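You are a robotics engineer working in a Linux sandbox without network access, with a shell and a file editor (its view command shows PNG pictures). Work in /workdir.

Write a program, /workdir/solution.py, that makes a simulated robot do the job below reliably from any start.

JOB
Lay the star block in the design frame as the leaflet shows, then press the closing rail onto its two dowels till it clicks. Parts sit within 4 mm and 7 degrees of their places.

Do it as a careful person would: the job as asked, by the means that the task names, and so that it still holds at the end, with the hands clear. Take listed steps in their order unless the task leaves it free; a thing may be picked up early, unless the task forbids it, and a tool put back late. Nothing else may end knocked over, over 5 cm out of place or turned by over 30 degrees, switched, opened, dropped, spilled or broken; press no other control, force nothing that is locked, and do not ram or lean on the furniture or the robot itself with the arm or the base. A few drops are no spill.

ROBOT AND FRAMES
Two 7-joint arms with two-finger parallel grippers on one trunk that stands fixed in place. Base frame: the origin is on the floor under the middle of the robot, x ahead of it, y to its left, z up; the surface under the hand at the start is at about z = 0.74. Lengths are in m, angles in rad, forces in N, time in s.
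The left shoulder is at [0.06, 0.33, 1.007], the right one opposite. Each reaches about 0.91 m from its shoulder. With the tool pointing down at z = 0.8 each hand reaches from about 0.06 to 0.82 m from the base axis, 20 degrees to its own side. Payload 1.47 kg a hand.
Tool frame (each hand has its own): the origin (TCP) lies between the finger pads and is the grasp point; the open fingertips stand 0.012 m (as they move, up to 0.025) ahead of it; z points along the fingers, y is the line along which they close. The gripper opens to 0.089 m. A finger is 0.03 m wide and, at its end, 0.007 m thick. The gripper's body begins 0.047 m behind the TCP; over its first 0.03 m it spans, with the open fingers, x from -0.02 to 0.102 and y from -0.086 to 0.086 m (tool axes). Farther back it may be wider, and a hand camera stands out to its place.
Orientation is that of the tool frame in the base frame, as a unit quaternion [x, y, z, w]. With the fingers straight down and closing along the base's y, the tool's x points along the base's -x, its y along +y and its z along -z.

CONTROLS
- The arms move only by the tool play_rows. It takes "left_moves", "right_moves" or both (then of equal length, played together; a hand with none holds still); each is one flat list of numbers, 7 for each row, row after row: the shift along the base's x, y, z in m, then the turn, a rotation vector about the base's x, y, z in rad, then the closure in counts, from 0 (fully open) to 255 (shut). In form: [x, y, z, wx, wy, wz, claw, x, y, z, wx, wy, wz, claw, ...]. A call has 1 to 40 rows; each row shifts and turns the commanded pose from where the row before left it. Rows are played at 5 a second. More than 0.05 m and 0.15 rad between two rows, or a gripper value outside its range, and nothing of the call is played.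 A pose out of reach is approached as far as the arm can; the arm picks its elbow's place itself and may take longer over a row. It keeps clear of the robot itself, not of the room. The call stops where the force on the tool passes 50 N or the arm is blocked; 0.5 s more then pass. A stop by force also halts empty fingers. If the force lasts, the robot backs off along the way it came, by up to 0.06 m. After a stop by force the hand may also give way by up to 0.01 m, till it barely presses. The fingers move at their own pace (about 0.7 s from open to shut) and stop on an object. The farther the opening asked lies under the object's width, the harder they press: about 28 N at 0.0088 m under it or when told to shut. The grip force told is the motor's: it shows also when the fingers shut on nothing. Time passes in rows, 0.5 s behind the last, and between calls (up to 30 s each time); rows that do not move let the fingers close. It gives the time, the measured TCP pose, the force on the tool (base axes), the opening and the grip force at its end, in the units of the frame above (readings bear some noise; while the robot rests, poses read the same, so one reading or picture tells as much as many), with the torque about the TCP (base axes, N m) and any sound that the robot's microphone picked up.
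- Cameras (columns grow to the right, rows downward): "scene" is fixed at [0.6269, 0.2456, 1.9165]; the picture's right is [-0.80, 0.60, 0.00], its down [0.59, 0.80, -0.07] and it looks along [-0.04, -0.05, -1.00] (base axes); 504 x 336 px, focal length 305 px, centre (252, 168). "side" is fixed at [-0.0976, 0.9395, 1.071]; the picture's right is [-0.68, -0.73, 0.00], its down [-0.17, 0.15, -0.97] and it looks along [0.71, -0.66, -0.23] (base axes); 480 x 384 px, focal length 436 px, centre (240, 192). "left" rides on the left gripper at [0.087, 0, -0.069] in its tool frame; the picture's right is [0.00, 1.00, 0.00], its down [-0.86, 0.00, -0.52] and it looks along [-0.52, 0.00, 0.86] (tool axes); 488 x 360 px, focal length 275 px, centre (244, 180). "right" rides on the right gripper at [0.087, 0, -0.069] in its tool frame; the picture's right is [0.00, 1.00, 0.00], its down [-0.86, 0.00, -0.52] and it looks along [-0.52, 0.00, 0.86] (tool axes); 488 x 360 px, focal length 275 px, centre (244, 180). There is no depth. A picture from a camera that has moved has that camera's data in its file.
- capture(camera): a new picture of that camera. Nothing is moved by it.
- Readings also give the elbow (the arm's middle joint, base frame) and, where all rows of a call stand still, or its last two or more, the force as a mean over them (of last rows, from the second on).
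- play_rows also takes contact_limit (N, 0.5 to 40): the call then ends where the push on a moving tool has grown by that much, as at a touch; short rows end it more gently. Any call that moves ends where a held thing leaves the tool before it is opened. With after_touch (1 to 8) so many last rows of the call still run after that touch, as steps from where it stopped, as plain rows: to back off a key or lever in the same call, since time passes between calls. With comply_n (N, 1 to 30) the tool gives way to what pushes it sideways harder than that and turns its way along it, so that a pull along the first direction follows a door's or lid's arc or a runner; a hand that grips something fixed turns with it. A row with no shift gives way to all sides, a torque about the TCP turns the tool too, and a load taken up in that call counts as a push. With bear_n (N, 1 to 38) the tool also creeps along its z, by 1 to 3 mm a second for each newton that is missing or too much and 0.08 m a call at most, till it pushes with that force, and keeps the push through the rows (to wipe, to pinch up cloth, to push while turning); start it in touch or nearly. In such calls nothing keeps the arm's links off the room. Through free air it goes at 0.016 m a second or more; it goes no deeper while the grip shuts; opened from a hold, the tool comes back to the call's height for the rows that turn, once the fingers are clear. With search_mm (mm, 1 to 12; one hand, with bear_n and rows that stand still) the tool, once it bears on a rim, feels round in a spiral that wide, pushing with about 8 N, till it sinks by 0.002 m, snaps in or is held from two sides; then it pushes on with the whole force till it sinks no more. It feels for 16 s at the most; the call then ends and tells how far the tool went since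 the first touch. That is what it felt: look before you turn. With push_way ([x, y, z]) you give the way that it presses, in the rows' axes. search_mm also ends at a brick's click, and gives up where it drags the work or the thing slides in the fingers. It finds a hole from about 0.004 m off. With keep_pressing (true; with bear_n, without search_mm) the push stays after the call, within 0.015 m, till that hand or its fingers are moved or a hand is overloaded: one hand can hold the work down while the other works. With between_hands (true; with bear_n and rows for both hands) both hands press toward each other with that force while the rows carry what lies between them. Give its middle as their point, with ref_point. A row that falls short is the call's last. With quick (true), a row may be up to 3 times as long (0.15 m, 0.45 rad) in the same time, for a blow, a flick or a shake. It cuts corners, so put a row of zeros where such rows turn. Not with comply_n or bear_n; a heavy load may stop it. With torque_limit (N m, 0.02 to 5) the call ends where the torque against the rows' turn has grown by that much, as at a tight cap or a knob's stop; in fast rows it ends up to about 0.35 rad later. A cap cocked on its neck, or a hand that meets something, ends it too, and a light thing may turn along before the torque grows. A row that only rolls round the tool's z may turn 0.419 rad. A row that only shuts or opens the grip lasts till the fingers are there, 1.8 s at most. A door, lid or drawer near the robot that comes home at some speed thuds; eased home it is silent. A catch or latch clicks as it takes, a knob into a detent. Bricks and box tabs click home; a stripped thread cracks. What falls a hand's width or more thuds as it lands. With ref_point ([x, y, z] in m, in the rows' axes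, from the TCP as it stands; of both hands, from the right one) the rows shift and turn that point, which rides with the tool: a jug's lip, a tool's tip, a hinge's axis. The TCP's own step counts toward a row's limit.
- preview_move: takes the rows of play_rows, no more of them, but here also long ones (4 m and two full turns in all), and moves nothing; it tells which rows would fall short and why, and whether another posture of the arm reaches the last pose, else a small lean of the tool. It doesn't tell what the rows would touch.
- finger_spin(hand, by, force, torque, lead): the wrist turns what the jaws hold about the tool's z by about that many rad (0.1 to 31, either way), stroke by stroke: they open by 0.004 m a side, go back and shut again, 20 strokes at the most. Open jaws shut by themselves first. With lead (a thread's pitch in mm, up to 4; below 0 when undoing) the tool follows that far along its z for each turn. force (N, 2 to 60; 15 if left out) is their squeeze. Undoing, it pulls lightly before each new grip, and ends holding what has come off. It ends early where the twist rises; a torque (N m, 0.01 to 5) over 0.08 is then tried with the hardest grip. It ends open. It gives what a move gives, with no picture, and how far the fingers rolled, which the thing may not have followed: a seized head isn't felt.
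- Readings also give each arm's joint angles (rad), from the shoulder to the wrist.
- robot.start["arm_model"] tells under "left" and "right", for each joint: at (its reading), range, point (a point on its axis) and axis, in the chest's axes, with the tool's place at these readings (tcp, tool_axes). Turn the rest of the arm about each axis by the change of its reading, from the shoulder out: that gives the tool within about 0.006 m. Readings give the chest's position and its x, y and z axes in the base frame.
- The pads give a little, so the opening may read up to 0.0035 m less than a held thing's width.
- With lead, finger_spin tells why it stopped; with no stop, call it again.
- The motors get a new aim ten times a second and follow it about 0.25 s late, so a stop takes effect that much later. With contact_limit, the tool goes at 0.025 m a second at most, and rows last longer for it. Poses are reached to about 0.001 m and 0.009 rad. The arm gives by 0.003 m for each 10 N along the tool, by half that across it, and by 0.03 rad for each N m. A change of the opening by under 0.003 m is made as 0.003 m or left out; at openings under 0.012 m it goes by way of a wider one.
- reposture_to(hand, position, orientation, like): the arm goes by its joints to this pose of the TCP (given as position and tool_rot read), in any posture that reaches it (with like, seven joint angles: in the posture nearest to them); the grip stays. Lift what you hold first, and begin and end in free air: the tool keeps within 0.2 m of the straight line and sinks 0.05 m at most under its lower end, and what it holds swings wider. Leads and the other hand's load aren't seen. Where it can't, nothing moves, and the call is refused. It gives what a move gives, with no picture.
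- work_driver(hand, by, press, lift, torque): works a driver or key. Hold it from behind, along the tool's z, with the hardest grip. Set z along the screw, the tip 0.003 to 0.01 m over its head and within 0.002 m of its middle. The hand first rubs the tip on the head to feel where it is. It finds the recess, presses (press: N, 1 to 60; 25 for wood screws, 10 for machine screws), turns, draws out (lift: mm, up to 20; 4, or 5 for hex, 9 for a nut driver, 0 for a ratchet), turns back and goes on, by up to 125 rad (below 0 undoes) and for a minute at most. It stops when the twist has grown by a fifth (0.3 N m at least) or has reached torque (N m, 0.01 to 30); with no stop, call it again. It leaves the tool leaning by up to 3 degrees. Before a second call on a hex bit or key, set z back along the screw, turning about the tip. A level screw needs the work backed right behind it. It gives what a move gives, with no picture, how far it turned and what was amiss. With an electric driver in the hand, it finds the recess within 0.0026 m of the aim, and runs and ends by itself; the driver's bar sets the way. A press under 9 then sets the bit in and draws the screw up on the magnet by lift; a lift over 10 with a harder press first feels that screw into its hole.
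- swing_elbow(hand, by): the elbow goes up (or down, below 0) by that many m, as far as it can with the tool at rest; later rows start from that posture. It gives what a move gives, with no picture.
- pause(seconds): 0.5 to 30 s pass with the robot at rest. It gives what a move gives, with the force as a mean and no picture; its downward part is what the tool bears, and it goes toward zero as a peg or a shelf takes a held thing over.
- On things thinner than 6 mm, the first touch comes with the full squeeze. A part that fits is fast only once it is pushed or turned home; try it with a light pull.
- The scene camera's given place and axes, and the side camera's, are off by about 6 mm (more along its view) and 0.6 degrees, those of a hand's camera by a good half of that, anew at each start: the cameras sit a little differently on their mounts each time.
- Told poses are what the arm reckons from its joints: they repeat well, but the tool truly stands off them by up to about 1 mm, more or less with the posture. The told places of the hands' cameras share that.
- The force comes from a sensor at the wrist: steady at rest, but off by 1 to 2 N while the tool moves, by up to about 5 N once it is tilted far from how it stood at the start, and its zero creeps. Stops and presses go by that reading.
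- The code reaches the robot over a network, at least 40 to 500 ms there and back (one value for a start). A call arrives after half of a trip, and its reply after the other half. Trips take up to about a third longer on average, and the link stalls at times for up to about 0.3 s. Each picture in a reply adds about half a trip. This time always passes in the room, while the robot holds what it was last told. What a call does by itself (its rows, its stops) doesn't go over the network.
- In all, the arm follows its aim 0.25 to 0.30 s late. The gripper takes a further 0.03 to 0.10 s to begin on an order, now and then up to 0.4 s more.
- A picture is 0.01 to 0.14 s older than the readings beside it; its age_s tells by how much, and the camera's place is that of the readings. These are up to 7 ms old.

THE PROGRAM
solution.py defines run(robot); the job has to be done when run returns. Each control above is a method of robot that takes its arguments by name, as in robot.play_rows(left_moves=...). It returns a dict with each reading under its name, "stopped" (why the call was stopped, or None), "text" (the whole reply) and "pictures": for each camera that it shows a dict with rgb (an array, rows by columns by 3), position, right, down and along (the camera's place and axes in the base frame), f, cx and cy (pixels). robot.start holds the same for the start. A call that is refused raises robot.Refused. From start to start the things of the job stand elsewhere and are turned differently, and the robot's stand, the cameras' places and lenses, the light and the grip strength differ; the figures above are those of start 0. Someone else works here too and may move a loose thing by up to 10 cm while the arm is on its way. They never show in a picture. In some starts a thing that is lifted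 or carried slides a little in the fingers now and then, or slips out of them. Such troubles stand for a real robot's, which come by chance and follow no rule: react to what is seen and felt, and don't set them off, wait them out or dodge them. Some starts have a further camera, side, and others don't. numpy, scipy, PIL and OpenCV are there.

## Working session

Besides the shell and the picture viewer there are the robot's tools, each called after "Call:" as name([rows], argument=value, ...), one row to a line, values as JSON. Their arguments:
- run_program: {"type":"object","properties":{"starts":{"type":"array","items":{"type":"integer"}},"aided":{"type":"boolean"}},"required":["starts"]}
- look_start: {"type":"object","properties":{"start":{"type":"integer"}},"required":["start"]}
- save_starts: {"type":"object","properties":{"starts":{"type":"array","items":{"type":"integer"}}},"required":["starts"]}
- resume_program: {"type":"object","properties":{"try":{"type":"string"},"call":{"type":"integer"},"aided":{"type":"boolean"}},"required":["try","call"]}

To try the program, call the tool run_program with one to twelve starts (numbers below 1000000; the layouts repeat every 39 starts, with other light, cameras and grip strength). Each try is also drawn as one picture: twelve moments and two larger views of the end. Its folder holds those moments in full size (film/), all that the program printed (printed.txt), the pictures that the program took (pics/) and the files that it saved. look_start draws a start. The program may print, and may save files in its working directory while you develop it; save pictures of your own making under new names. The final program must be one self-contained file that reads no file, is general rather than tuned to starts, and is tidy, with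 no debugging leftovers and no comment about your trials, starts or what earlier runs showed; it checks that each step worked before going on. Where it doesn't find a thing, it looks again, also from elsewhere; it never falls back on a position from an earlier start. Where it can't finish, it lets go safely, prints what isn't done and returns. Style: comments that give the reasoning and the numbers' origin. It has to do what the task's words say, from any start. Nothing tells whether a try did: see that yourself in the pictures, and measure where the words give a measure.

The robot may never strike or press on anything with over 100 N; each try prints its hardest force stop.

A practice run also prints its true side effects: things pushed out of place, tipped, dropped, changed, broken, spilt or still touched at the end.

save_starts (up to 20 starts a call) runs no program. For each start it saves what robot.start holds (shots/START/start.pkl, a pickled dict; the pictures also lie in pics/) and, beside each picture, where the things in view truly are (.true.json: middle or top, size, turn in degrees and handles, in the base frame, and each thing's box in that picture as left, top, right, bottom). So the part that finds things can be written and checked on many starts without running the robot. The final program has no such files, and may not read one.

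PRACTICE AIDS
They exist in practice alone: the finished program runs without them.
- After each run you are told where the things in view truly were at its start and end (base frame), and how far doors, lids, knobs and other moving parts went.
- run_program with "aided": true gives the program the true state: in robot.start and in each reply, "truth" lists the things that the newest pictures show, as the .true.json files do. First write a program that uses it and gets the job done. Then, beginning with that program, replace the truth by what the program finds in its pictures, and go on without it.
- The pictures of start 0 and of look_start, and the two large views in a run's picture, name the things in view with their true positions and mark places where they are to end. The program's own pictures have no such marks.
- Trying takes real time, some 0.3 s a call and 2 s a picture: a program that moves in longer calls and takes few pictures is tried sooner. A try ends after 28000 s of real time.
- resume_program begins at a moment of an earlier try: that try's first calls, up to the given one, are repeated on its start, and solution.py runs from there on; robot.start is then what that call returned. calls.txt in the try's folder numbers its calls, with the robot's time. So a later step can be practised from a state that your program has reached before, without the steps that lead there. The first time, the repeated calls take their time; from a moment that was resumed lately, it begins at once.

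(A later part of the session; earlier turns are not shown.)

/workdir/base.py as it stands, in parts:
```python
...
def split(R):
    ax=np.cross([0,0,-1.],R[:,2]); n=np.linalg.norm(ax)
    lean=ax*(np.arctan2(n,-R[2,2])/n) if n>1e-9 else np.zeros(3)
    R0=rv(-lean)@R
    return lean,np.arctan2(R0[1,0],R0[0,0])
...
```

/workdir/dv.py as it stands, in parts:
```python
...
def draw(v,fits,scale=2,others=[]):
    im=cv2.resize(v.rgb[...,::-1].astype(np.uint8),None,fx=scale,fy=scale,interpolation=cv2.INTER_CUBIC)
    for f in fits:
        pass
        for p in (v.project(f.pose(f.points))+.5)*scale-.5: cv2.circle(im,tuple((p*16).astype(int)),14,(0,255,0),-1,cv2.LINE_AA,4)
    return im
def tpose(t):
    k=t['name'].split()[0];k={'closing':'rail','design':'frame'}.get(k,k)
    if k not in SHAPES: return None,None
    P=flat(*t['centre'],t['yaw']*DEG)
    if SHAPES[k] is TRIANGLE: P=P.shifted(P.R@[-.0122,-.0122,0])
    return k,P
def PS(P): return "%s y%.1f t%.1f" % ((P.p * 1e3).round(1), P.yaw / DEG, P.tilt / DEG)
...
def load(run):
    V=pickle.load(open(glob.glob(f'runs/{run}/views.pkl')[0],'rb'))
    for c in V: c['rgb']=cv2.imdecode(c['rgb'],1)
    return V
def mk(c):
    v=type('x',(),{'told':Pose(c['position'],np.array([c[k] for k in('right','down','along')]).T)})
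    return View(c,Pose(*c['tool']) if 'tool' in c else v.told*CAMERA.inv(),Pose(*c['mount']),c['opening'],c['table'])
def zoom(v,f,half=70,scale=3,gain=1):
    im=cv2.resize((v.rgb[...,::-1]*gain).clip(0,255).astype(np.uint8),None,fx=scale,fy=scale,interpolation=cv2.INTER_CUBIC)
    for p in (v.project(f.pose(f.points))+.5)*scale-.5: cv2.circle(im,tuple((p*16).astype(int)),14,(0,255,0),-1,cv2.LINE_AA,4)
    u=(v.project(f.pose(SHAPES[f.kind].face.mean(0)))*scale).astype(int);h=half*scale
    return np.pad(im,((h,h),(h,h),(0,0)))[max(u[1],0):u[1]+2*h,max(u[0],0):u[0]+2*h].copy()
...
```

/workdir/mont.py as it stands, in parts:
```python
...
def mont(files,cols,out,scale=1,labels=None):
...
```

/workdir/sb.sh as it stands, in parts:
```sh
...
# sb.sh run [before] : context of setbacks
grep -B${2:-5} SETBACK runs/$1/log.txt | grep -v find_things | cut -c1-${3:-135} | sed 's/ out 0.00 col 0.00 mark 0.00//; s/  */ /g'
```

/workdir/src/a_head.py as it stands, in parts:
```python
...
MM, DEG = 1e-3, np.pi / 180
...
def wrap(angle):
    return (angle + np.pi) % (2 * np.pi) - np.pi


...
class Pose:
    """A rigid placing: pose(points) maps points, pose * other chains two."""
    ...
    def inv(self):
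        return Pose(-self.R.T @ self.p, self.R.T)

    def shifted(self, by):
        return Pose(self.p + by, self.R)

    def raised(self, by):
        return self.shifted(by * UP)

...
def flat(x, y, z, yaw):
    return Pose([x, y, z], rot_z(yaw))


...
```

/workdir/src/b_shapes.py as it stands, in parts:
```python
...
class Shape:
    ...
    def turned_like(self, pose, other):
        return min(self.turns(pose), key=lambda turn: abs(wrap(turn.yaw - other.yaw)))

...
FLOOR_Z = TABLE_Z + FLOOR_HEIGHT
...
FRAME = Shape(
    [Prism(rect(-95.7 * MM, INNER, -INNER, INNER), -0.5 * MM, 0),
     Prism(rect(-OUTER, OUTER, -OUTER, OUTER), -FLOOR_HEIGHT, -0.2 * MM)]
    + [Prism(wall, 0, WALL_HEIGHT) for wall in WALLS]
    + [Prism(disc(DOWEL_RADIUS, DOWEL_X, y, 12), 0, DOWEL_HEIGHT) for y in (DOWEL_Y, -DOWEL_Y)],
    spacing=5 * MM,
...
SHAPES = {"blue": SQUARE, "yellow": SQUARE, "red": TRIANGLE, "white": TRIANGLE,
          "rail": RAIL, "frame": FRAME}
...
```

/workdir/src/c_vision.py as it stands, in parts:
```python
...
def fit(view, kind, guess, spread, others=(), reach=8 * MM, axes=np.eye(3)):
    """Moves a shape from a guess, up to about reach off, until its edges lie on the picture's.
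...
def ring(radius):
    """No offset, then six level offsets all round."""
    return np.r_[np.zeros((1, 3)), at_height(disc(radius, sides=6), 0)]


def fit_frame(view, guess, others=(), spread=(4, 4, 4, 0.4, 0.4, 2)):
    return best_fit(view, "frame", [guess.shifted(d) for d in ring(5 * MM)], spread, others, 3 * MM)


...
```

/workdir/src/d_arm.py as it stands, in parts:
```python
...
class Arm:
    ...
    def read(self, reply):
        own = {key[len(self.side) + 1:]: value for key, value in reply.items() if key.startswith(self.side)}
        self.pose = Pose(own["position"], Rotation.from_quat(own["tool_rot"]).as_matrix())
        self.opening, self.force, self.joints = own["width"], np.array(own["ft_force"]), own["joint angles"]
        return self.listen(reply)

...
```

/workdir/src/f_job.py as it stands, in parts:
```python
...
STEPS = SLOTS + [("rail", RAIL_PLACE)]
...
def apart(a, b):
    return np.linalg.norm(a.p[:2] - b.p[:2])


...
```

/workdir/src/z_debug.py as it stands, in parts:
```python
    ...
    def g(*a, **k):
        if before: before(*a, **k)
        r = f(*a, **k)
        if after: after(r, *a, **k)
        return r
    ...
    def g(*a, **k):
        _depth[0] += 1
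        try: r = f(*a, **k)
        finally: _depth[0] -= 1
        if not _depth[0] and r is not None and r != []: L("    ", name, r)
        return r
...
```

View /workdir/start0/pics/000_scene.png

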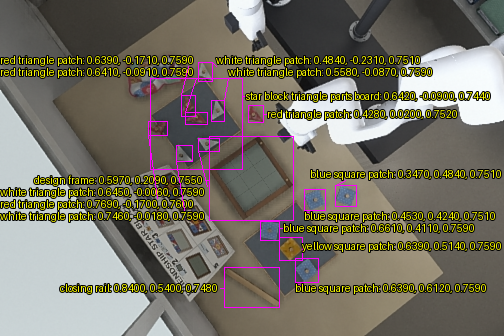

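```bash
cd /workdir && cat runs/010_start14/printed.txt | tail -30; grep -v "find_things\|look " runs/010_start14/log.txt | cut -c1-150 | sed 's/ out 0.00 col 0.00 mark 0.00//; s/  */ /g' | sed -n 1,110p
```

```text
Looking again: the white part does not go into its place.
Looking again: the white part is not seen to lie in its place.
Looking again: the red part is not seen to lie in its place.
Looking again: the blue part is not seen to lie in its place.
Looking again: the rail part does not go into its place.
Looking again: the rail part does not go into its place.
Looking again: the rail part has moved.
Looking again: the rail part has moved.
Looking again: the rail part is not seen to lie in its place.
done []
t 934.6 views 205
 0.0 FREE
 4.7 move right [ 330. -560. 1050.] y-40.4 t0.0 err [ 0.3 -1. 0.5] 0.2 w 88.8
 9.9 move left [ 340.9 244.2 1073.8] y-17.0 t31.0 err [-0.2 -0.4 -0.7] 0.1 w 0.0
 12.9 move left [ 429.5 556.7 1073.8] y31.5 t31.0 err [-0.1 -0.1 -0.4] 0.3 w 0.0
 15.5 move left [ 637.7 391.3 1073.8] y6.1 t31.0 err [-0.6 -0.6 0.8] 0.3 w 0.0
 18.4 move left [ 330. 560. 1050.] y40.4 t0.0 err [ 0. -0.1 0.2] 0.2 w 0.0
 21.3 move right [ 340.9 -244.2 1073.8] y17.0 t31.0 err [-0.5 -0. -0.1] 0.3 w 0.0
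 24.4 move right [ 669.1 -197.6 1073.8] y12.3 t31.0 err [ 0.9 -0.3 -0.1] 0.4 w 0.0
 24.4 find_frame frame [644.5 63.4 754.6] y-1.7 t0.4 sup 0.85 share 0.30 n 171
 24.4 find_frame frame [643.2 64. 756.1] y-1.8 t0.1 sup 0.79 share 0.75 n 301
 24.4 find_frame frame [644. 69.3 755.8] y-1.2 t0.2 sup 0.82 share 0.99 n 373
 24.4 SURVEY frame [644. 69.3 759. ] y-1.2 t0.0 leaflet [828.9 62.5 740. ] y1.8 t0.0 bbbbyrrrwwrrww
 44.2 move right [633.1 35. 925. ] y-75.6 t0.0 err [-0.8 0.2 0.3] 0.4 w 88.8
 47.7 move right [582.2 64.5 914.9] y4.4 t30.0 err [-0.2 0.4 0.5] 0.3 w 88.8
 50.6 move right [617.2 60.3 925. ] y54.4 t0.0 err [-0.5 0.2 -0.4] 0.4 w 88.8
 54.4 move right [608.2 71.6 925. ] y144.4 t0.0 err [ 0.5 -1.1 0.2] 0.4 w 88.8
 54.4 fit_frame frame [648. 66.9 756.6] y-1.5 t0.6 sup 0.89 share 1.00 n 411
 54.4 fit_frame frame [645. 68.2 756.2] y-1.3 t0.5 sup 0.96 share 1.00 n 417
 54.4 fit_frame frame [641.6 65.8 756.5] y-1.4 t0.4 sup 0.92 share 0.92 n 332
 54.4 fit_frame frame [644.1 61.3 756.6] y-1.4 t0.2 sup 0.95 share 1.00 n 394
 54.4 MOUNT [ 2.4 -0.5 -2.7] [-0.1 0.2 0.1] [645.1 64.8 758.9] y-1.4 t0.0 worst 0.8 4
 54.4 fit_frame frame [645. 64.9 758.9] y-1.4 t0.4 sup 0.89 share 1.00 n 411
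 54.4 fit_frame frame [645.1 64.8 758.8] y-1.3 t0.3 sup 0.96 share 1.00 n 417
 54.4 fit_frame frame [645. 64.9 758.9] y-1.3 t0.3 sup 0.92 share 0.92 n 332
 54.4 fit_frame frame [645.1 64.8 759.1] y-1.3 t0.0 sup 0.95 share 1.00 n 394
 54.4 MOUNT [ 2.3 -0.5 -2.7] [-0.2 0.2 0.1] [645.1 64.8 758.9] y-1.4 t0.0 worst 0.8 4
 61.1 move right [ 330. -560. 1050.] y-40.4 t0.0 err [-0.4 -0.5 -0.5] 0.2 w 88.8
 66.6 move left [628.1 47.5 924.9] y-134.4 t0.0 err [-0.9 0.9 -0.5] 0.1 w 88.8
 70.1 move left [608.9 115.2 914.7] y-54.4 t30.0 err [-0.5 0.3 -0. ] 0.3 w 88.8
 73.2 move left [669.2 63. 924.9] y-4.4 t0.0 err [ 0.1 -1.4 0.2] 0.2 w 88.8
 76.9 move left [646.9 89. 924.9] y85.6 t0.0 err [-0.1 1. 0.7] 0.1 w 88.8
 76.9 fit_frame frame [644.1 66.7 756.2] y-1.7 t0.2 sup 0.96 share 0.99 n 388
 76.9 fit_frame frame [643.7 64.6 756.2] y-1.7 t0.3 sup 0.94 share 1.00 n 416
 76.9 fit_frame frame [642.9 64.9 756. ] y-1.6 t0.2 sup 0.88 share 1.00 n 428
 76.9 fit_frame frame [644.6 64.7 756.3] y-1.7 t0.2 sup 0.91 share 1.00 n 424
 76.9 MOUNT [-0.8 0.6 -2.7] [ 0. 0. -0.1] [643.9 65.6 758.8] y-1.6 t0.0 worst 0.6 4
 76.9 fit_frame frame [644. 65.6 758.8] y-1.6 t0.2 sup 0.96 share 0.99 n 388
 76.9 fit_frame frame [643.9 65.5 758.9] y-1.6 t0.2 sup 0.94 share 1.00 n 416
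 76.9 fit_frame frame [643.8 65.5 758.6] y-1.6 t0.2 sup 0.88 share 1.00 n 428
 76.9 fit_frame frame [643.9 65.6 758.9] y-1.6 t0.2 sup 0.91 share 1.00 n 424
 76.9 MOUNT [-0.8 0.6 -2.7] [ 0. 0. -0.1] [643.9 65.6 758.8] y-1.6 t0.0 worst 0.6 4
 76.9 LAY 0 blue loose bbbbyrrrwwrrww
 80.9 move left [615.7 477. 872.1] y12.2 t4.2 err [-0.4 -0.2 -0.1] 0.3 w 30.0
 80.9 PICK blue left cost 0.0 pitch 5 twist -3>1 slant 0 [620.1 483.6 749.4] y27.2 t1.8 to [709.8 127.7 758.8] y-1.6 t0.0
 83.0 move left [618.9 483.1 815. ] y12.2 t3.2 err [-0.1 -0.4 -0.2] 0.2 w 30.0
 83.0 fit_loose blue [620. 483.7 749.1] y27.1 t0.7 sup 0.87 out 0.85 col 0.93 mark 1.00 share 0.88 n 101
 86.6 feel free [0.7 1. 0.4] F [-0.1 0.4 -0.2] w 30.0
 89.1 move left [620. 484.7 830.1] y12.2 t5.0 err [-0.3 -0.7 0.5] 0.3 w 14.1
 89.1 fit_held blue [619.2 484.3 793.9] y27.2 t0.4 sup 0.87 out 0.82 col 0.93 mark 0.24 share 0.50 n 83
 92.3 move left [706.8 125.5 830.9] y-16.6 t5.2 err [-0.2 0.7 -0.7] 0.4 w 14.1
 92.3 fit_held blue [706.7 126.9 794.2] y-1.8 t0.2 sup 0.86 out 0.79 col 0.94 mark 0.32 share 0.50 n 83
 92.3 fit frame [643.7 65.6 759.2] y-1.6 t0.0 sup 0.89 share 0.59 n 219
 93.9 move left [706.3 125.3 808.9] y-16.4 t5.2 err [ 0.1 -0. -0.5] 0.3 w 14.1
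 93.9 fit_held blue [706.4 126.1 772.5] y-1.7 t0.4 sup 0.91 out 0.82 col 0.94 mark 0.43 share 0.49 n 83
 93.9 fit frame [643.7 65.8 759.1] y-1.6 t0.1 sup 0.91 share 0.49 n 186
 97.2 feel TOUCH [ 0.9 -0. 3.9] F [0.1 0. 0.5] w 14.1
 99.1 feel free [-0.4 -0.2 -0.5] F [ 0.2 -0.3 -0.1] w 14.1
 102.3 move left [701.4 128.6 886.1] y-16.7 t4.7 err [0.5 0.4 0.8] 0.0 w 20.7
 102.3 fit frame [643.9 65.7 759.2] y-1.5 t0.1 sup 0.87 share 0.87 n 347
 102.3 fit blue [707.9 128.4 759.7] y-1.6 t0.3 sup 0.90 out 0.85 col 0.94 mark 1.00 share 1.00 n 94
 102.3 CHECK 0 True [-1.8 0.4 0. ] y-0.1 t0.0
 102.3 LAY 1 blue loose bbbrrrwwrrwwy
 106.6 move left [ 330. 560. 1050.] y40.4 t0.0 err [-1.4 0.4 -0.3] 0.3 w 20.7
 111.5 move right [428.4 213.4 864.2] y64.5 t14.9 err [ 0.4 0.4 -0.1] 0.2 w 30.0
 111.5 PICK blue right cost 0.1 pitch 15 twist 9>1 slant 0 [441.7 234.1 741.1] y34.6 t0.9 to [706.2 -0.2 758.8] y-1.6 t0.0
 113.6 move right [437.8 226.1 807.8] y64.6 t14.1 err [ 0.1 0.2 -0.3] 0.3 w 30.0
 113.6 fit_loose blue [441.7 233.7 739.7] y34.8 t3.0 sup 0.80 out 0.84 col 0.92 mark 1.00 share 0.90 n 80
 117.2 feel free [ 0.6 -0.5 -0.2] F [-0.5 0. -0.2] w 30.0
 120.1 move right [441.4 231.4 831.3] y65.0 t15.2 err [-0.2 -0.3 -0.5] 0.3 w 14.1
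 120.1 fit_held blue [442.7 233.5 794.5] y34.5 t2.4 sup 0.78 out 0.82 col 0.92 mark 1.00 share 0.52 n 78
 123.0 move right [702.1 1.6 831.3] y28.9 t12.9 err [-0.3 -0.8 0.2] 0.2 w 14.1
 123.0 fit_held blue [703.7 1.5 795.5] y-2.1 t0.7 sup 0.81 out 0.80 col 0.94 mark 0.42 share 0.53 n 75
 123.0 fit frame [644.9 64.6 758.7] y-1.3 t0.1 sup 0.93 share 0.47 n 167
 124.6 move right [703.1 1.1 808.5] y29.6 t13.3 err [0. 0.3 0.3] 0.4 w 14.1
 124.6 fit_held blue [705.1 1.9 773.1] y-1.4 t0.6 sup 0.88 out 0.79 col 0.93 mark 0.32 share 0.53 n 75
 124.6 fit frame [644.8 64.8 758.8] y-1.3 t0.0 sup 0.95 share 0.36 n 139
 127.9 feel TOUCH [0.7 0.6 3.6] F [-0.5 0. 0.1] w 14.1
 129.8 feel free [-0.2 -0.1 -0.4] F [-0.7 -0.2 -0.2] w 14.1
 132.6 move right [686.3 -10.1 883.7] y29.8 t13.3 err [-0.4 -0. 0.5] 0.0 w 20.7
 132.6 fit frame [644.8 64.5 758.8] y-1.2 t0.2 sup 0.81 share 0.78 n 229
 132.6 fit blue [706.8 -1.1 759.6] y-1.2 t0.6 sup 0.94 out 0.91 col 0.93 mark 1.00 share 1.00 n 96
 132.6 CHECK 1 True [-0.7 -0.2 0. ] y0.0 t0.0
 132.6 LAY 2 white loose bbrrrwwrrwwy
 134.9 move right [ 615.5 -149.6 871.3] y26.0 t23.2 err [ 0. -0.5 -0.4] 0.3 w 29.6
 134.9 PICK white right cost 0.3 pitch 25 twist 8>-3 slant 0 [ 646.5 -129.9 751.9] y176.5 t1.1 to [721.5 76.6 758.8] y178.4 t0.0
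 137.3 move right [ 633. -137.4 817.9] y26.4 t24.1 err [-0.3 1. 0.4] 0.1 w 29.6
 137.3 fit_loose white [ 646.8 -129.6 750.6] y176.4 t2.0 sup 0.92 out 1.00 col 1.00 mark 1.00 share 0.78 n 63
 140.9 feel free [ 0.3 -0.6 0.4] F [-0.8 0.2 -0.3] w 29.6
 143.8 move right [ 643.7 -131.8 832.9] y26.5 t24.9 err [ 0.2 0.2 -0. ] 0.2 w 14.1
 143.8 fit_held white [ 647.2 -129.9 793.2] y176.1 t0.8 sup 0.77 out 1.00 col 0.99 mark 0.99 share 0.30 n 36
 146.2 move right [715.5 73.8 834.4] y28.7 t25.7 err [-0.3 0.4 -0.3] 0.2 w 14.1
 146.2 fit_held white [718.6 75.9 794.2] y178.2 t0.4 sup 0.80 out 0.94 col 0.98 mark 1.00 share 0.30 n 37
 146.2 fit frame [645.4 64.6 759.3] y-1.4 t0.1 sup 0.83 share 0.16 n 181
 147.8 move right [717. 73. 813.4] y28.8 t26.1 err [ 0.4 -0.4 0.7] 0.5 w 14.1
 147.8 fit_held white [720.2 74.3 772.9] y178.6 t0.5 sup 0.84 out 1.00 col 0.99 mark 1.00 share 0.29 n 35
 147.8 fit frame [645.2 64.6 759. ] y-1.3 t0.0 sup 0.85 share 0.12 n 167
 151.1 feel TOUCH [0.3 0.3 3.3] F [-0.7 0.4 -0.1] w 14.1
 152.8 feel free [0.3 0. 0.4] F [-0.7 0.4 -0.6] w 14.1
 155.8 move right [685.4 54. 882.8] y28.9 t26.1 err [-0.5 -1. -0.3] 0.0 w 20.7
 155.8 fit frame [645.4 64.6 758.7] y-1.3 t0.1 sup 0.76 share 0.45 n 254
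 155.8 fit white [722.5 75.3 759.7] y178.3 t0.4 sup 0.92 out 1.00 col 0.99 mark 1.00 share 1.00 n 81
 155.8 CHECK 2 True [0.4 0.6 0. ] y-0.3 t0.0
 155.8 LAY 3 red loose bbrrwwrrwyr
 159.0 move right [ 596.1 -274.1 864.9] y61.4 t23.2 err [-0.1 0.6 0.2] 0.2 w 29.6
 159.0 PICK red right cost 0.3 pitch 25 twist 53>28 slant 0 [ 616.8 -238.4 750.3] y1.5 t0.4 to [694.4 50.9 758.8] y-1.6 t0.0
 161.4 move right [ 608.8 -252.5 816. ] y61.6 t24.8 err [ 0.2 -0.2 0.3] 0.2 w 29.6
 161.4 fit_loose red [ 616.9 -238.6 749. ] y1.6 t2.3 sup 0.91 out 1.00 col 1.00 mark 1.00 share 0.97 n 76
 164.9 feel free [-0.4 0.2 -0.5] F [-0.7 0.4 0. ] w 29.6
 167.6 move right [ 614.8 -241.7 832. ] y61.4 t25.1 err [-0.4 -0.6 0.3] 0.3 w 14.1
 167.6 fit_held red [ 617.1 -238.7 794.4] y1.3 t4.0 sup 0.80 out 0.92 col 1.00 mark 1.00 share 0.42 n 76
```

View /workdir/runs/010_start14/film.png

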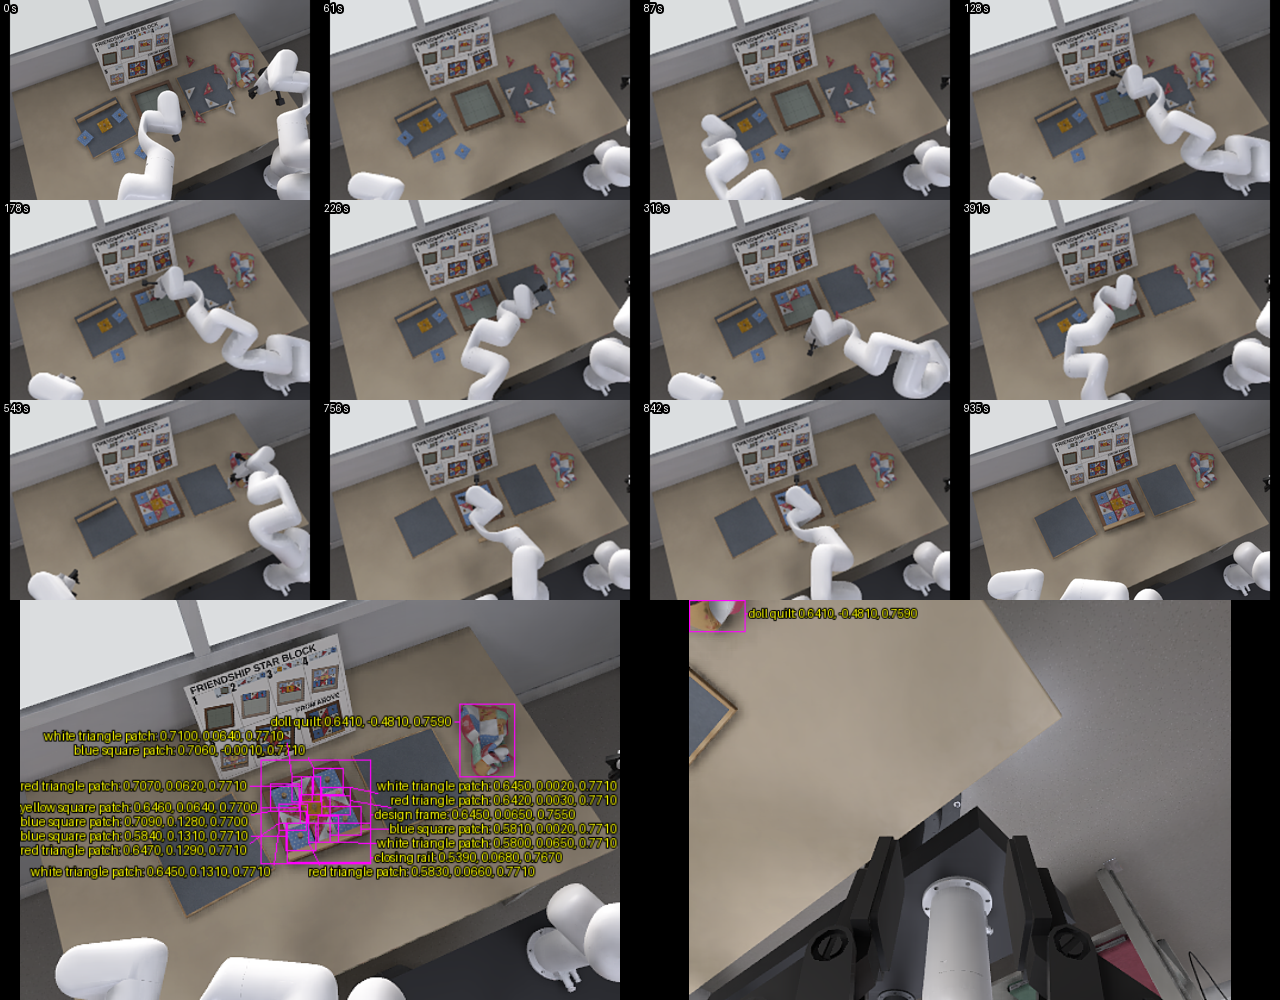

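```bash
cd /workdir && cat > u10.py <<'E'
exec(open('dv.py').read())
R={};bad=[]
for run in sys.argv[1:]:
  for i,c in enumerate(load(run)):
    if np.abs(c['mount'][0]).max()==0 or not c['truth'] or c['load']: continue
    v=mk(c);T=[(*tpose(t),t) for t in c['truth']]
    F=[P for k,P,t in T if k=='frame']
    if not F: continue
    F=flat(*F[0].p[:2],FLOOR_Z,F[0].yaw+np.pi/2)
    if np.linalg.norm(v.tool.p-F.p)>.25 or v.tool.p[2]<.84: continue
    laid={}
    for s,(kind,slot) in enumerate(STEPS):
        for k,P,t in T:
            if k==kind and apart(P,F*slot)<.006 and t['tilt']<2 and t['foot_top_z'][0]<.763:
                q=SHAPES[k].turned_like(F.inv()*P,slot);laid[s]=flat(*q.p[:2],0,q.yaw)
    if not laid: continue
    things=lambda fr,but=None:[(SHAPES[STEPS[s][0]],fr*p) for s,p in laid.items() if s!=but]
    ff=fit_frame(v,F,things(F),(2,2,1,.2,.2,1));fr=ff.pose
    for s in laid:
        kind,slot=STEPS[s]
        f=fit(v,kind,fr*slot,(5,5,.7,1,1,8),[(FRAME,fr.raised(-MM)),*things(fr,s)],5*MM)
        if f.share<.3: continue
        q=fr.inv()*f.pose;e=[*(q.p-laid[s].p)[:2]*1e3,q.p[2]*1e3,wrap(q.yaw-laid[s].yaw)/DEG,f.support,f.outline,f.colour,f.share]
        R.setdefault((kind,c['opening']>.05),[]).append(e)
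        if np.hypot(*e[:2])>1.8 or abs(e[3])>2.5 or f.score<1.2 or f.colour<.7: print(run,i,s,np.round(e,2),'fr %.2f'%ff.support);bad.append(zoom(v,f,60,3,1.3))
for k,A in sorted(R.items()): A=np.array(A);print(k,len(A),'mean',A.mean(0).round(1),'sd',A.std(0).round(1),'min',A[:,4:].min(0).round(2))
if bad: mont(bad[::max(1,len(bad)//12)][:12],4,'v/a.png',.9)
E
time python3 u10.py 010_start14 010_start1 | tail -50
```

```text
010_start14 183 9 [3.94 6.56 0.23 0.56 0.5  0.94 0.89 0.44] fr 0.64
010_start14 183 10 [ 3.83 -0.69  0.34 -0.06  0.9   0.88  0.93  0.95] fr 0.64
010_start14 183 11 [ 2.66 -0.6   0.09  0.51  0.79  0.68  0.94  0.95] fr 0.64
010_start14 183 12 [ 4.19 -0.07  0.32  0.04  0.9   1.    0.99  1.  ] fr 0.64
010_start14 184 7 [ 0.41 -0.97  0.12  0.05  0.86  0.    1.    1.  ] fr 0.82
010_start14 185 7 [ 4.81 -3.72  0.07  4.72  0.3   0.    0.95  0.8 ] fr 0.64
010_start14 185 8 [-0.22  0.81  0.    1.16  0.62  0.    0.9   0.33] fr 0.64
010_start14 188 5 [-0.07 -0.65  0.01  1.52  0.87  0.    0.99  1.  ] fr 0.77
010_start14 188 7 [ 0.68 -0.5   0.05 -0.13  0.84  0.    0.99  1.  ] fr 0.77
010_start14 190 7 [ 4.1  -1.68  0.03  0.    0.1   0.    0.97  0.58] fr 0.65
010_start14 193 7 [ 0.48 -0.81  0.08  0.14  0.94  0.    0.99  1.  ] fr 0.83
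010_start14 195 0 [5.59 0.7  0.11 2.07 0.49 0.   0.94 0.37] fr 0.55
010_start14 195 4 [3.2  0.3  0.3  0.35 0.91 0.78 1.   0.96] fr 0.55
010_start14 195 5 [ 4.12  0.5   0.12 -0.04  0.55  0.    0.95  0.53] fr 0.55
010_start14 195 7 [10.32  1.54  0.08  0.5   0.51  0.93  0.89  0.81] fr 0.55
010_start14 195 8 [9.87 1.31 0.02 0.39 0.61 0.68 0.91 0.81] fr 0.55
010_start14 195 10 [ 4.1  -0.67  0.29 -0.27  0.88  0.89  0.94  0.95] fr 0.55
010_start14 195 11 [ 3.36 -0.6   0.16  0.41  0.83  0.65  0.95  0.94] fr 0.55
010_start14 195 12 [4.49 0.01 0.21 0.12 0.88 1.   1.   1.  ] fr 0.55
010_start14 201 1 [1.85 0.37 0.   1.11 0.79 0.77 0.92 0.76] fr 0.85
010_start14 201 3 [ 1.88  0.77 -0.05  1.29  0.74  0.77  1.    1.  ] fr 0.85
010_start14 201 5 [ 1.26 -0.89 -0.02  2.96  0.91  0.    1.    0.79] fr 0.85
010_start14 201 7 [ 2.01 -1.03 -0.13  0.26  0.83  0.71  1.    1.  ] fr 0.85
010_start14 201 10 [ 1.68 -0.7   0.01  0.33  0.92  0.91  0.94  0.99] fr 0.85
010_start14 201 11 [ 1.03  4.48  0.09 -0.09  0.67  0.97  0.89  0.51] fr 0.85
010_start14 201 12 [ 2.42 -0.51 -0.04  0.57  0.93  1.    0.98  0.75] fr 0.85
010_start14 201 13 [ 1.09 -3.84  0.7   0.    0.89  0.96  1.    1.  ] fr 0.85
010_start14 203 0 [1.85 0.01 0.4  0.76 0.95 0.93 0.94 1.  ] fr 0.77
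010_start14 203 1 [2.77 0.11 0.18 1.89 0.72 0.98 0.94 1.  ] fr 0.77
010_start14 203 3 [ 2.48  0.33 -0.1   0.36  0.92  1.    0.99  1.  ] fr 0.77
010_start14 203 5 [ 1.52 -1.07  0.05  1.12  0.93  0.96  0.99  1.  ] fr 0.77
010_start14 203 6 [ 2.09 -0.   -0.    1.07  0.91  0.98  1.    1.  ] fr 0.77
010_start14 203 7 [ 2.18 -0.86  0.04  0.84  0.89  1.    1.    1.  ] fr 0.77
010_start14 203 10 [ 2.13 -0.89 -0.02  0.17  0.97  0.92  0.95  0.97] fr 0.77
010_start14 203 12 [ 2.21 -0.81  0.    0.76  0.94  0.94  0.99  1.  ] fr 0.77
010_start1 51 3 [0.07 4.97 0.12 2.26 0.53 0.   0.95 0.5 ] fr 0.57
010_start1 93 5 [1.8  0.14 0.24 0.02 0.88 0.95 1.   0.72] fr 0.77
010_start1 152 6 [ 2.35 -0.25 -0.03  0.09  0.23  1.    0.98  0.49] fr 0.84
010_start1 156 1 [ 0.7  -2.3   0.   -0.07  0.82  0.28  0.94  0.39] fr 0.84
010_start1 184 0 [ 0.31  3.67  0.2  -0.27  0.78  0.48  0.92  0.47] fr 0.80
('blue', False) 105 mean [0.7 0.1 0.3 0.3 0.9 0.8 0.9 0.9] sd [1.2 1.  0.3 0.5 0.1 0.2 0.  0.2] min [0.32 0.   0.89 0.32]
('blue', True) 114 mean [ 0.4 -0.1  0.3  0.2  0.9  0.9  0.9  1. ] sd [0.7 0.5 0.3 0.4 0.1 0.  0.  0. ] min [0.72 0.77 0.92 0.94]
('rail', False) 1 mean [ 1.1 -3.8  0.7  0.   0.9  1.   1.   1. ] sd [0. 0. 0. 0. 0. 0. 0. 0.] min [0.89 0.96 1.   1.  ]
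('rail', True) 3 mean [ 0.3 -1.2  0.   0.2  0.9  1.   1.   0.9] sd [0.7 0.1 0.3 0.1 0.  0.  0.  0.1] min [0.94 1.   0.96 0.78]
('red', False) 115 mean [1.  0.2 0.2 0.2 0.8 0.9 1.  0.9] sd [2.1 1.  0.2 0.7 0.1 0.2 0.  0.1] min [0.1  0.   0.82 0.33]
('red', True) 110 mean [ 0.3 -0.1  0.1  0.3  0.8  1.   1.   1. ] sd [0.7 0.7 0.2 0.5 0.1 0.2 0.  0. ] min [0.63 0.   0.97 1.  ]
('white', False) 106 mean [ 0.6 -0.1  0.1  0.6  0.9  0.9  1.   0.9] sd [1.2 0.5 0.2 0.9 0.1 0.3 0.  0.1] min [0.23 0.   0.95 0.37]
('white', True) 112 mean [ 0.3 -0.3  0.   0.4  0.9  1.   1.   1. ] sd [0.5 0.5 0.1 0.5 0.  0.2 0.  0. ] min [0.83 0.   0.97 1.  ]
('yellow', False) 29 mean [1.2 0.1 0.2 0.4 0.9 0.8 0.9 0.9] sd [3.3 0.5 0.3 0.7 0.1 0.2 0.  0.2] min [0.61 0.   0.89 0.33]
('yellow', True) 27 mean [-0.1 -0.   0.   0.3  0.9  0.9  0.9  1. ] sd [0.3 0.4 0.1 0.6 0.  0.  0.  0. ] min [0.91 0.88 0.92 1.  ]
real	0m56.693s
user	0m55.603s
sys	0m0.503s
```

```bash
cd /workdir && cat > u11.py <<'E'
exec(open('dv.py').read())
V=load(sys.argv[1]);ims=[]
for i in map(int,sys.argv[2:]):
    c=V[i];v=mk(c);T=[(*tpose(t),t) for t in c['truth']]
    F=[P for k,P,t in T if k=='frame'];F=flat(*F[0].p[:2],FLOOR_Z,F[0].yaw+np.pi/2)
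    laid={}
    for s,(kind,slot) in enumerate(STEPS):
        for k,P,t in T:
            if k==kind and apart(P,F*slot)<.006 and t['tilt']<2 and t['foot_top_z'][0]<.763:
                q=SHAPES[k].turned_like(F.inv()*P,slot);laid[s]=flat(*q.p[:2],0,q.yaw)
    things=lambda fr,but=None:[(SHAPES[STEPS[s][0]],fr*p) for s,p in laid.items() if s!=but]
    ff=fit_frame(v,F,things(F),(2,2,1,.2,.2,1));print(i,c['side'],ff,'true',PS(F),sorted(laid))
    ims.append(draw(v,[ff],2))
mont(ims,2,'v/a.png',1,sys.argv[2:])
E
python3 u11.py 010_start14 203 195 183 204
```

```text
203 left frame [642.7  66.  759.8] y-1.7 t0.3 sup 0.77 out 0.00 col 0.00 mark 0.00 share 0.00 n 179 true [645.  65. 759.] y-1.0 t0.0 [0, 1, 2, 3, 4, 5, 6, 7, 8, 9, 10, 11, 12, 13]
195 left frame [641.5  66.1 758.4] y-1.5 t0.1 sup 0.55 out 0.00 col 0.00 mark 0.00 share 0.01 n 129 true [645.  65. 759.] y-1.0 t0.0 [0, 1, 2, 3, 4, 5, 6, 7, 8, 9, 10, 11, 12]
183 left frame [641.7  66.  758.7] y-1.6 t0.1 sup 0.64 out 0.00 col 0.00 mark 0.00 share 0.01 n 137 true [645.  65. 759.] y-1.0 t0.0 [0, 1, 2, 3, 4, 5, 6, 7, 8, 9, 10, 11, 12]
204 left frame [644.4  66.1 759.6] y-1.5 t0.3 sup 0.82 out 0.00 col 0.00 mark 0.00 share 0.01 n 175 true [645.  65. 759.] y-1.0 t0.0 [0, 1, 2, 3, 4, 5, 6, 7, 8, 9, 10, 11, 12, 13]
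```

View /workdir/v/a.png

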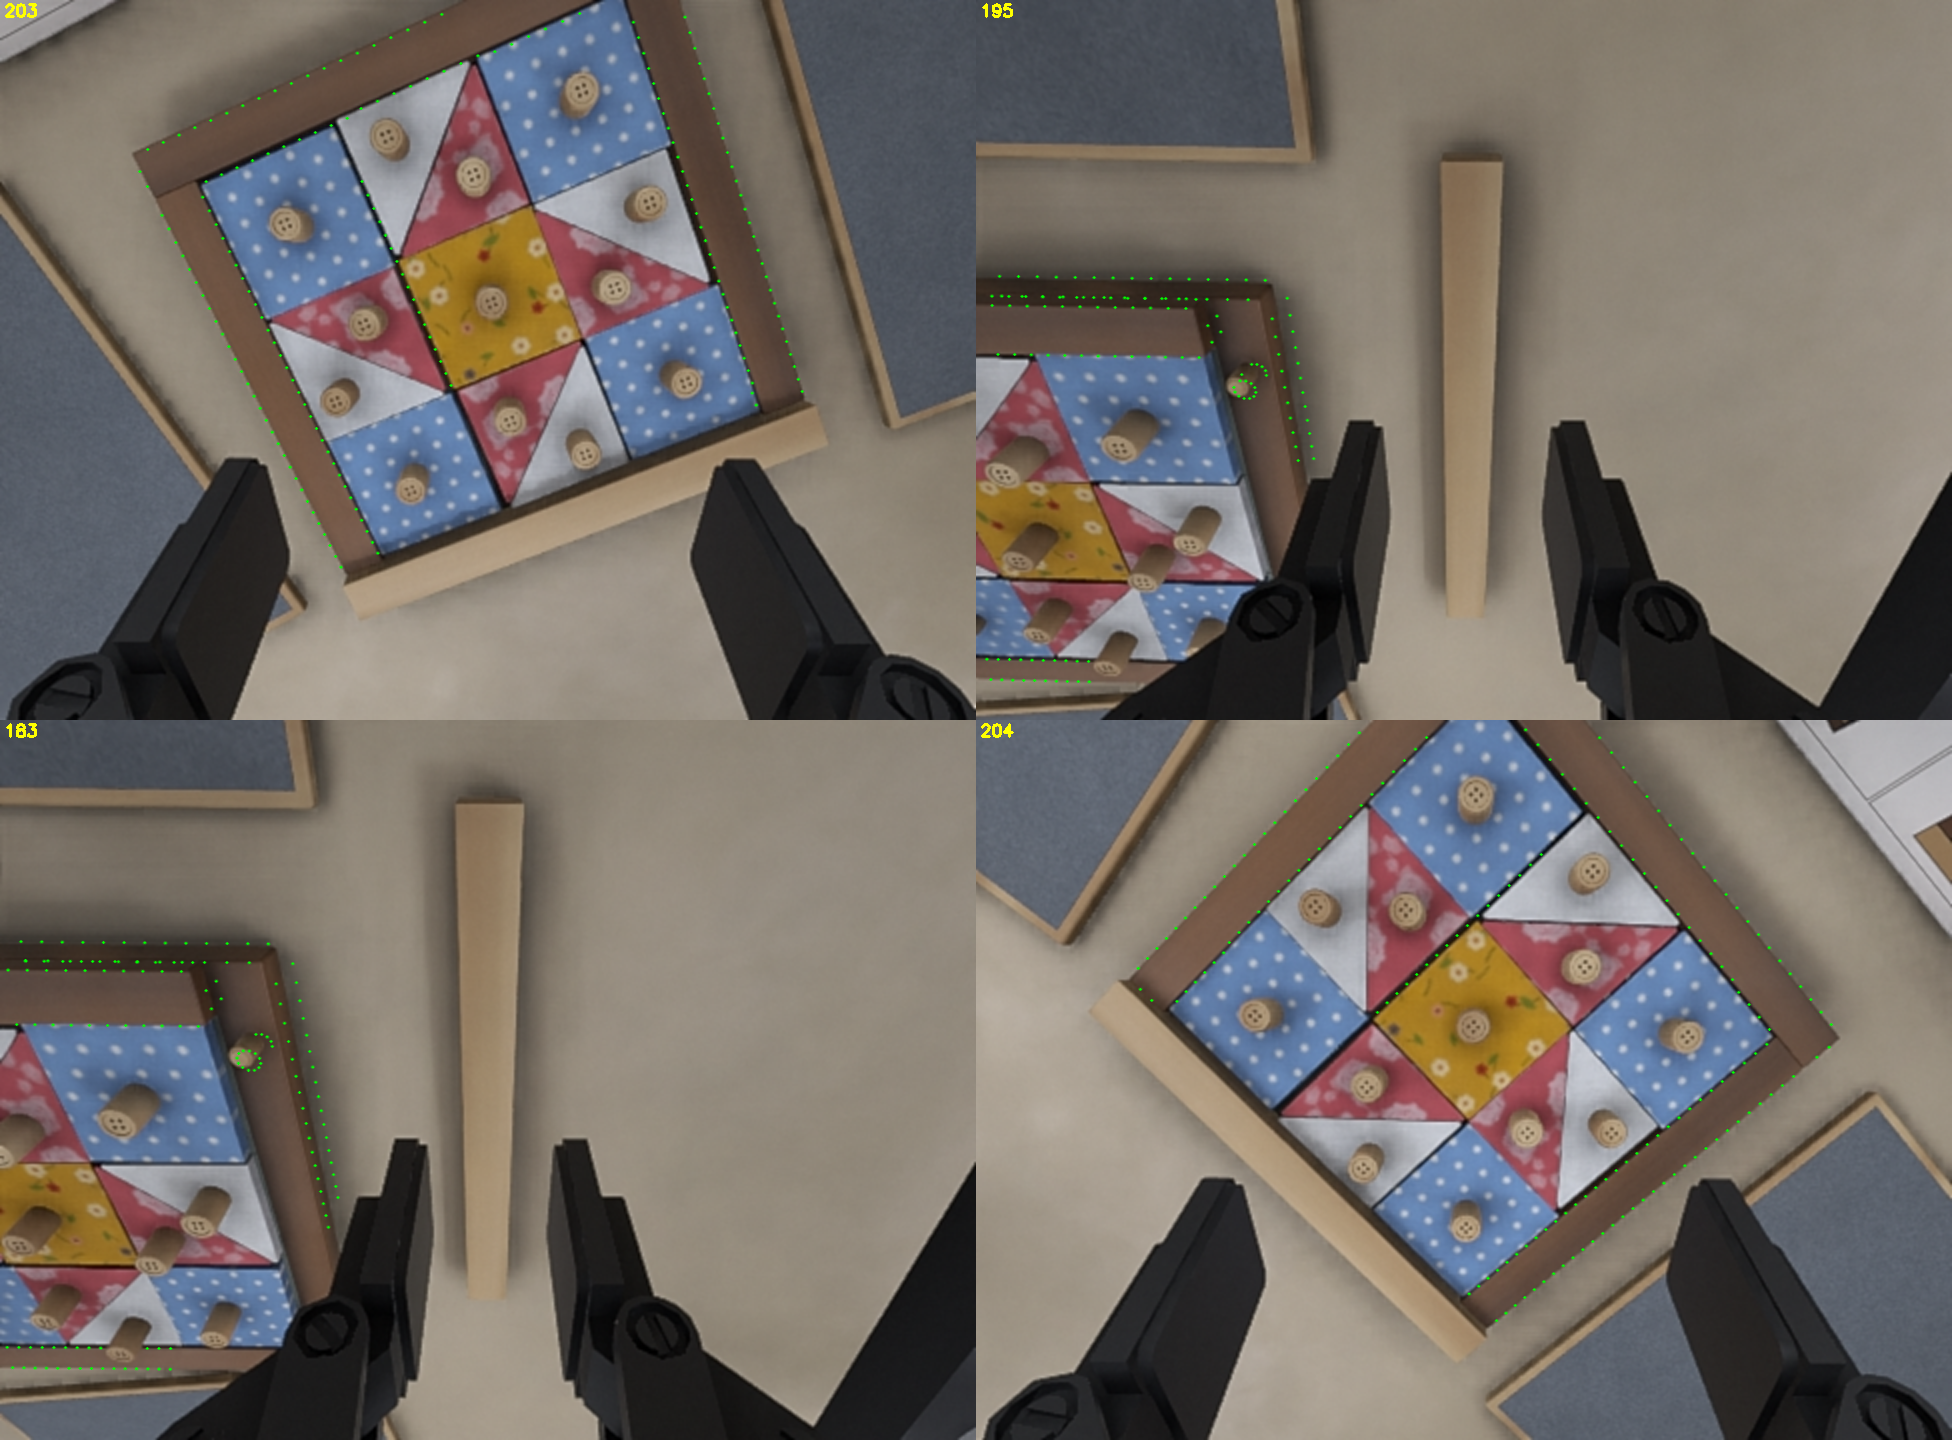

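```bash
cd /workdir && grep MOUNT runs/010_start1/log.txt runs/010_start14/log.txt | cut -c1-150; cat > u12.py <<'E'
exec(open('dv.py').read())
import re
def scene(c,v):
    T=[(*tpose(t),t) for t in c['truth']];F=[P for k,P,t in T if k=='frame']
    if not F: return None,None
    F=flat(*F[0].p[:2],FLOOR_Z,F[0].yaw+np.pi/2);o=[]
    for k,P,t in T:
        if k and k!='frame' and np.abs(F.inv()(P.p)[:2]).max()<.13 and t['tilt']<3: o.append((SHAPES[k],Pose([*P.p[:2],t['foot_top_z'][0]],P.R)))
    return F,o
sp=(1.5,1.5,1,.2,.2,.4)
S={'wide':lambda v,g,o:fit(v,'frame',g,sp,o,3*MM),'narrow':lambda v,g,o:fit(v,'frame',g,sp,o,1.2*MM),
   'multi':lambda v,g,o:max((fit(v,'frame',g.shifted(d),sp,o,1.0*MM) for d in ring(1.8*MM)),key=lambda f:f.support-.02*np.linalg.norm(f.pose.p-g.p)/MM)}
if __name__=='__main__':
  for run in sys.argv[1:]:
    M=[l for l in open(f'runs/{run}/log.txt') if 'MOUNT' in l];cal={}
    for side,l in(('right',M[1]),('left',M[3])):
        m=re.search(r'\] \[([^\]]*)\] y(\S+)',l);cal[side]=flat(*np.array(m[1].split(),float)*MM,float(m[2])*DEG)
    R={}
    for i,c in enumerate(load(run)):
        if np.abs(c['mount'][0]).max()==0 or not c['truth'] or i%2: continue
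        v=mk(c);F,o=scene(c,v)
        if F is None or np.abs(F.inv()(v.tool([0,0,.05]))[:2]).max()>.13: continue
        for n,s in S.items():
            f=s(v,cal[c['side']],o);R.setdefault((c['side'],n),[]).append([*(f.pose.p-F.p)*1e3,wrap(f.pose.yaw-F.yaw)/DEG,f.support])
    for k,A in sorted(R.items()):
        A=np.array(A);print(run,k,len(A),'cal',((cal[k[0]].p-F.p)*1e3).round(1),'mean',A.mean(0).round(2),'sd',A.std(0).round(2),'maxdev',np.abs(A-np.median(A,0)).max(0).round(1))
E
time python3 u12.py 010_start14 & python3 u12.py 010_start1; wait
```

```text
runs/010_start1/log.txt:  54.9 MOUNT [ 0.8  0.7 -0.8] [0.1 0.2 0. ] [573.  166.3 759.5] y-0.8 t0.0 worst 1.1 4
runs/010_start1/log.txt:  54.9 MOUNT [ 0.7  0.8 -0.8] [0.1 0.2 0. ] [573.  166.3 759.5] y-0.8 t0.0 worst 1.2 4
runs/010_start1/log.txt:  76.4 MOUNT [ 1.1 -1.4  3.7] [ 0.   0.1 -0. ] [570.1 165.8 759.5] y-0.8 t0.0 worst 0.3 4
runs/010_start1/log.txt:  76.4 MOUNT [ 1.1 -1.4  3.8] [ 0.1  0.1 -0. ] [570.1 165.8 759.5] y-0.8 t0.0 worst 0.3 4
runs/010_start14/log.txt:  54.4 MOUNT [ 2.4 -0.5 -2.7] [-0.1  0.2  0.1] [645.1  64.8 758.9] y-1.4 t0.0 worst 0.8 4
runs/010_start14/log.txt:  54.4 MOUNT [ 2.3 -0.5 -2.7] [-0.2  0.2  0.1] [645.1  64.8 758.9] y-1.4 t0.0 worst 0.8 4
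runs/010_start14/log.txt:  76.9 MOUNT [-0.8  0.6 -2.7] [ 0.   0.  -0.1] [643.9  65.6 758.8] y-1.6 t0.0 worst 0.6 4
runs/010_start14/log.txt:  76.9 MOUNT [-0.8  0.6 -2.7] [ 0.   0.  -0.1] [643.9  65.6 758.8] y-1.6 t0.0 worst 0.6 4
010_start1 ('left', 'multi') 42 cal [-1.9 -0.2  0.5] mean [-1.81  0.18  0.47  0.18  0.81] sd [0.47 0.36 0.42 0.08 0.07] maxdev [1.7 0.9 0.9 0.2 0.2]
010_start1 ('left', 'narrow') 42 cal [-1.9 -0.2  0.5] mean [-1.78  0.19  0.48  0.18  0.81] sd [0.39 0.37 0.43 0.08 0.07] maxdev [1.  0.9 0.8 0.2 0.2]
010_start1 ('left', 'wide') 42 cal [-1.9 -0.2  0.5] mean [-1.81  0.21  0.43  0.18  0.81] sd [0.46 0.41 0.5  0.1  0.08] maxdev [1.6 1.1 1.3 0.3 0.2]
010_start1 ('right', 'multi') 12 cal [1.  0.3 0.5] mean [1.54 0.71 0.94 0.27 0.82] sd [0.26 0.19 0.16 0.05 0.07] maxdev [0.5 0.4 0.3 0.1 0.2]
010_start1 ('right', 'narrow') 12 cal [1.  0.3 0.5] mean [1.54 0.71 0.94 0.27 0.82] sd [0.25 0.19 0.16 0.05 0.07] maxdev [0.5 0.3 0.3 0.1 0.2]
010_start1 ('right', 'wide') 12 cal [1.  0.3 0.5] mean [1.54 0.71 0.94 0.27 0.82] sd [0.26 0.19 0.16 0.05 0.07] maxdev [0.5 0.3 0.3 0.1 0.2]
010_start14 ('left', 'multi') 37 cal [-1.1  0.6 -0.2] mean [-0.72  0.73  0.14 -0.61  0.8 ] sd [0.49 0.3  0.36 0.06 0.09] maxdev [1.6 0.6 1.  0.1 0.3]
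010_start14 ('left', 'narrow') 37 cal [-1.1  0.6 -0.2] mean [-0.73  0.72  0.14 -0.61  0.8 ] sd [0.37 0.31 0.36 0.06 0.09] maxdev [0.9 0.6 1.  0.1 0.3]
010_start14 ('left', 'wide') 37 cal [-1.1  0.6 -0.2] mean [-0.74  0.76  0.08 -0.62  0.79] sd [0.35 0.31 0.42 0.07 0.1 ] maxdev [0.9 0.7 1.3 0.2 0.3]
010_start14 ('right', 'multi') 28 cal [ 0.1 -0.2 -0.1] mean [ 0.6  -0.04 -0.06 -0.32  0.82] sd [0.54 0.3  0.24 0.07 0.06] maxdev [1.2 0.7 0.5 0.2 0.2]
010_start14 ('right', 'narrow') 28 cal [ 0.1 -0.2 -0.1] mean [ 0.58 -0.05 -0.07 -0.32  0.81] sd [0.54 0.3  0.27 0.08 0.06] maxdev [1.1 0.7 0.5 0.2 0.2]
010_start14 ('right', 'wide') 28 cal [ 0.1 -0.2 -0.1] mean [ 0.58 -0.05 -0.07 -0.32  0.81] sd [0.54 0.3  0.27 0.08 0.06] maxdev [1.1 0.7 0.5 0.2 0.2]
real	0m31.974s
user	0m31.222s
sys	0m0.279s
```

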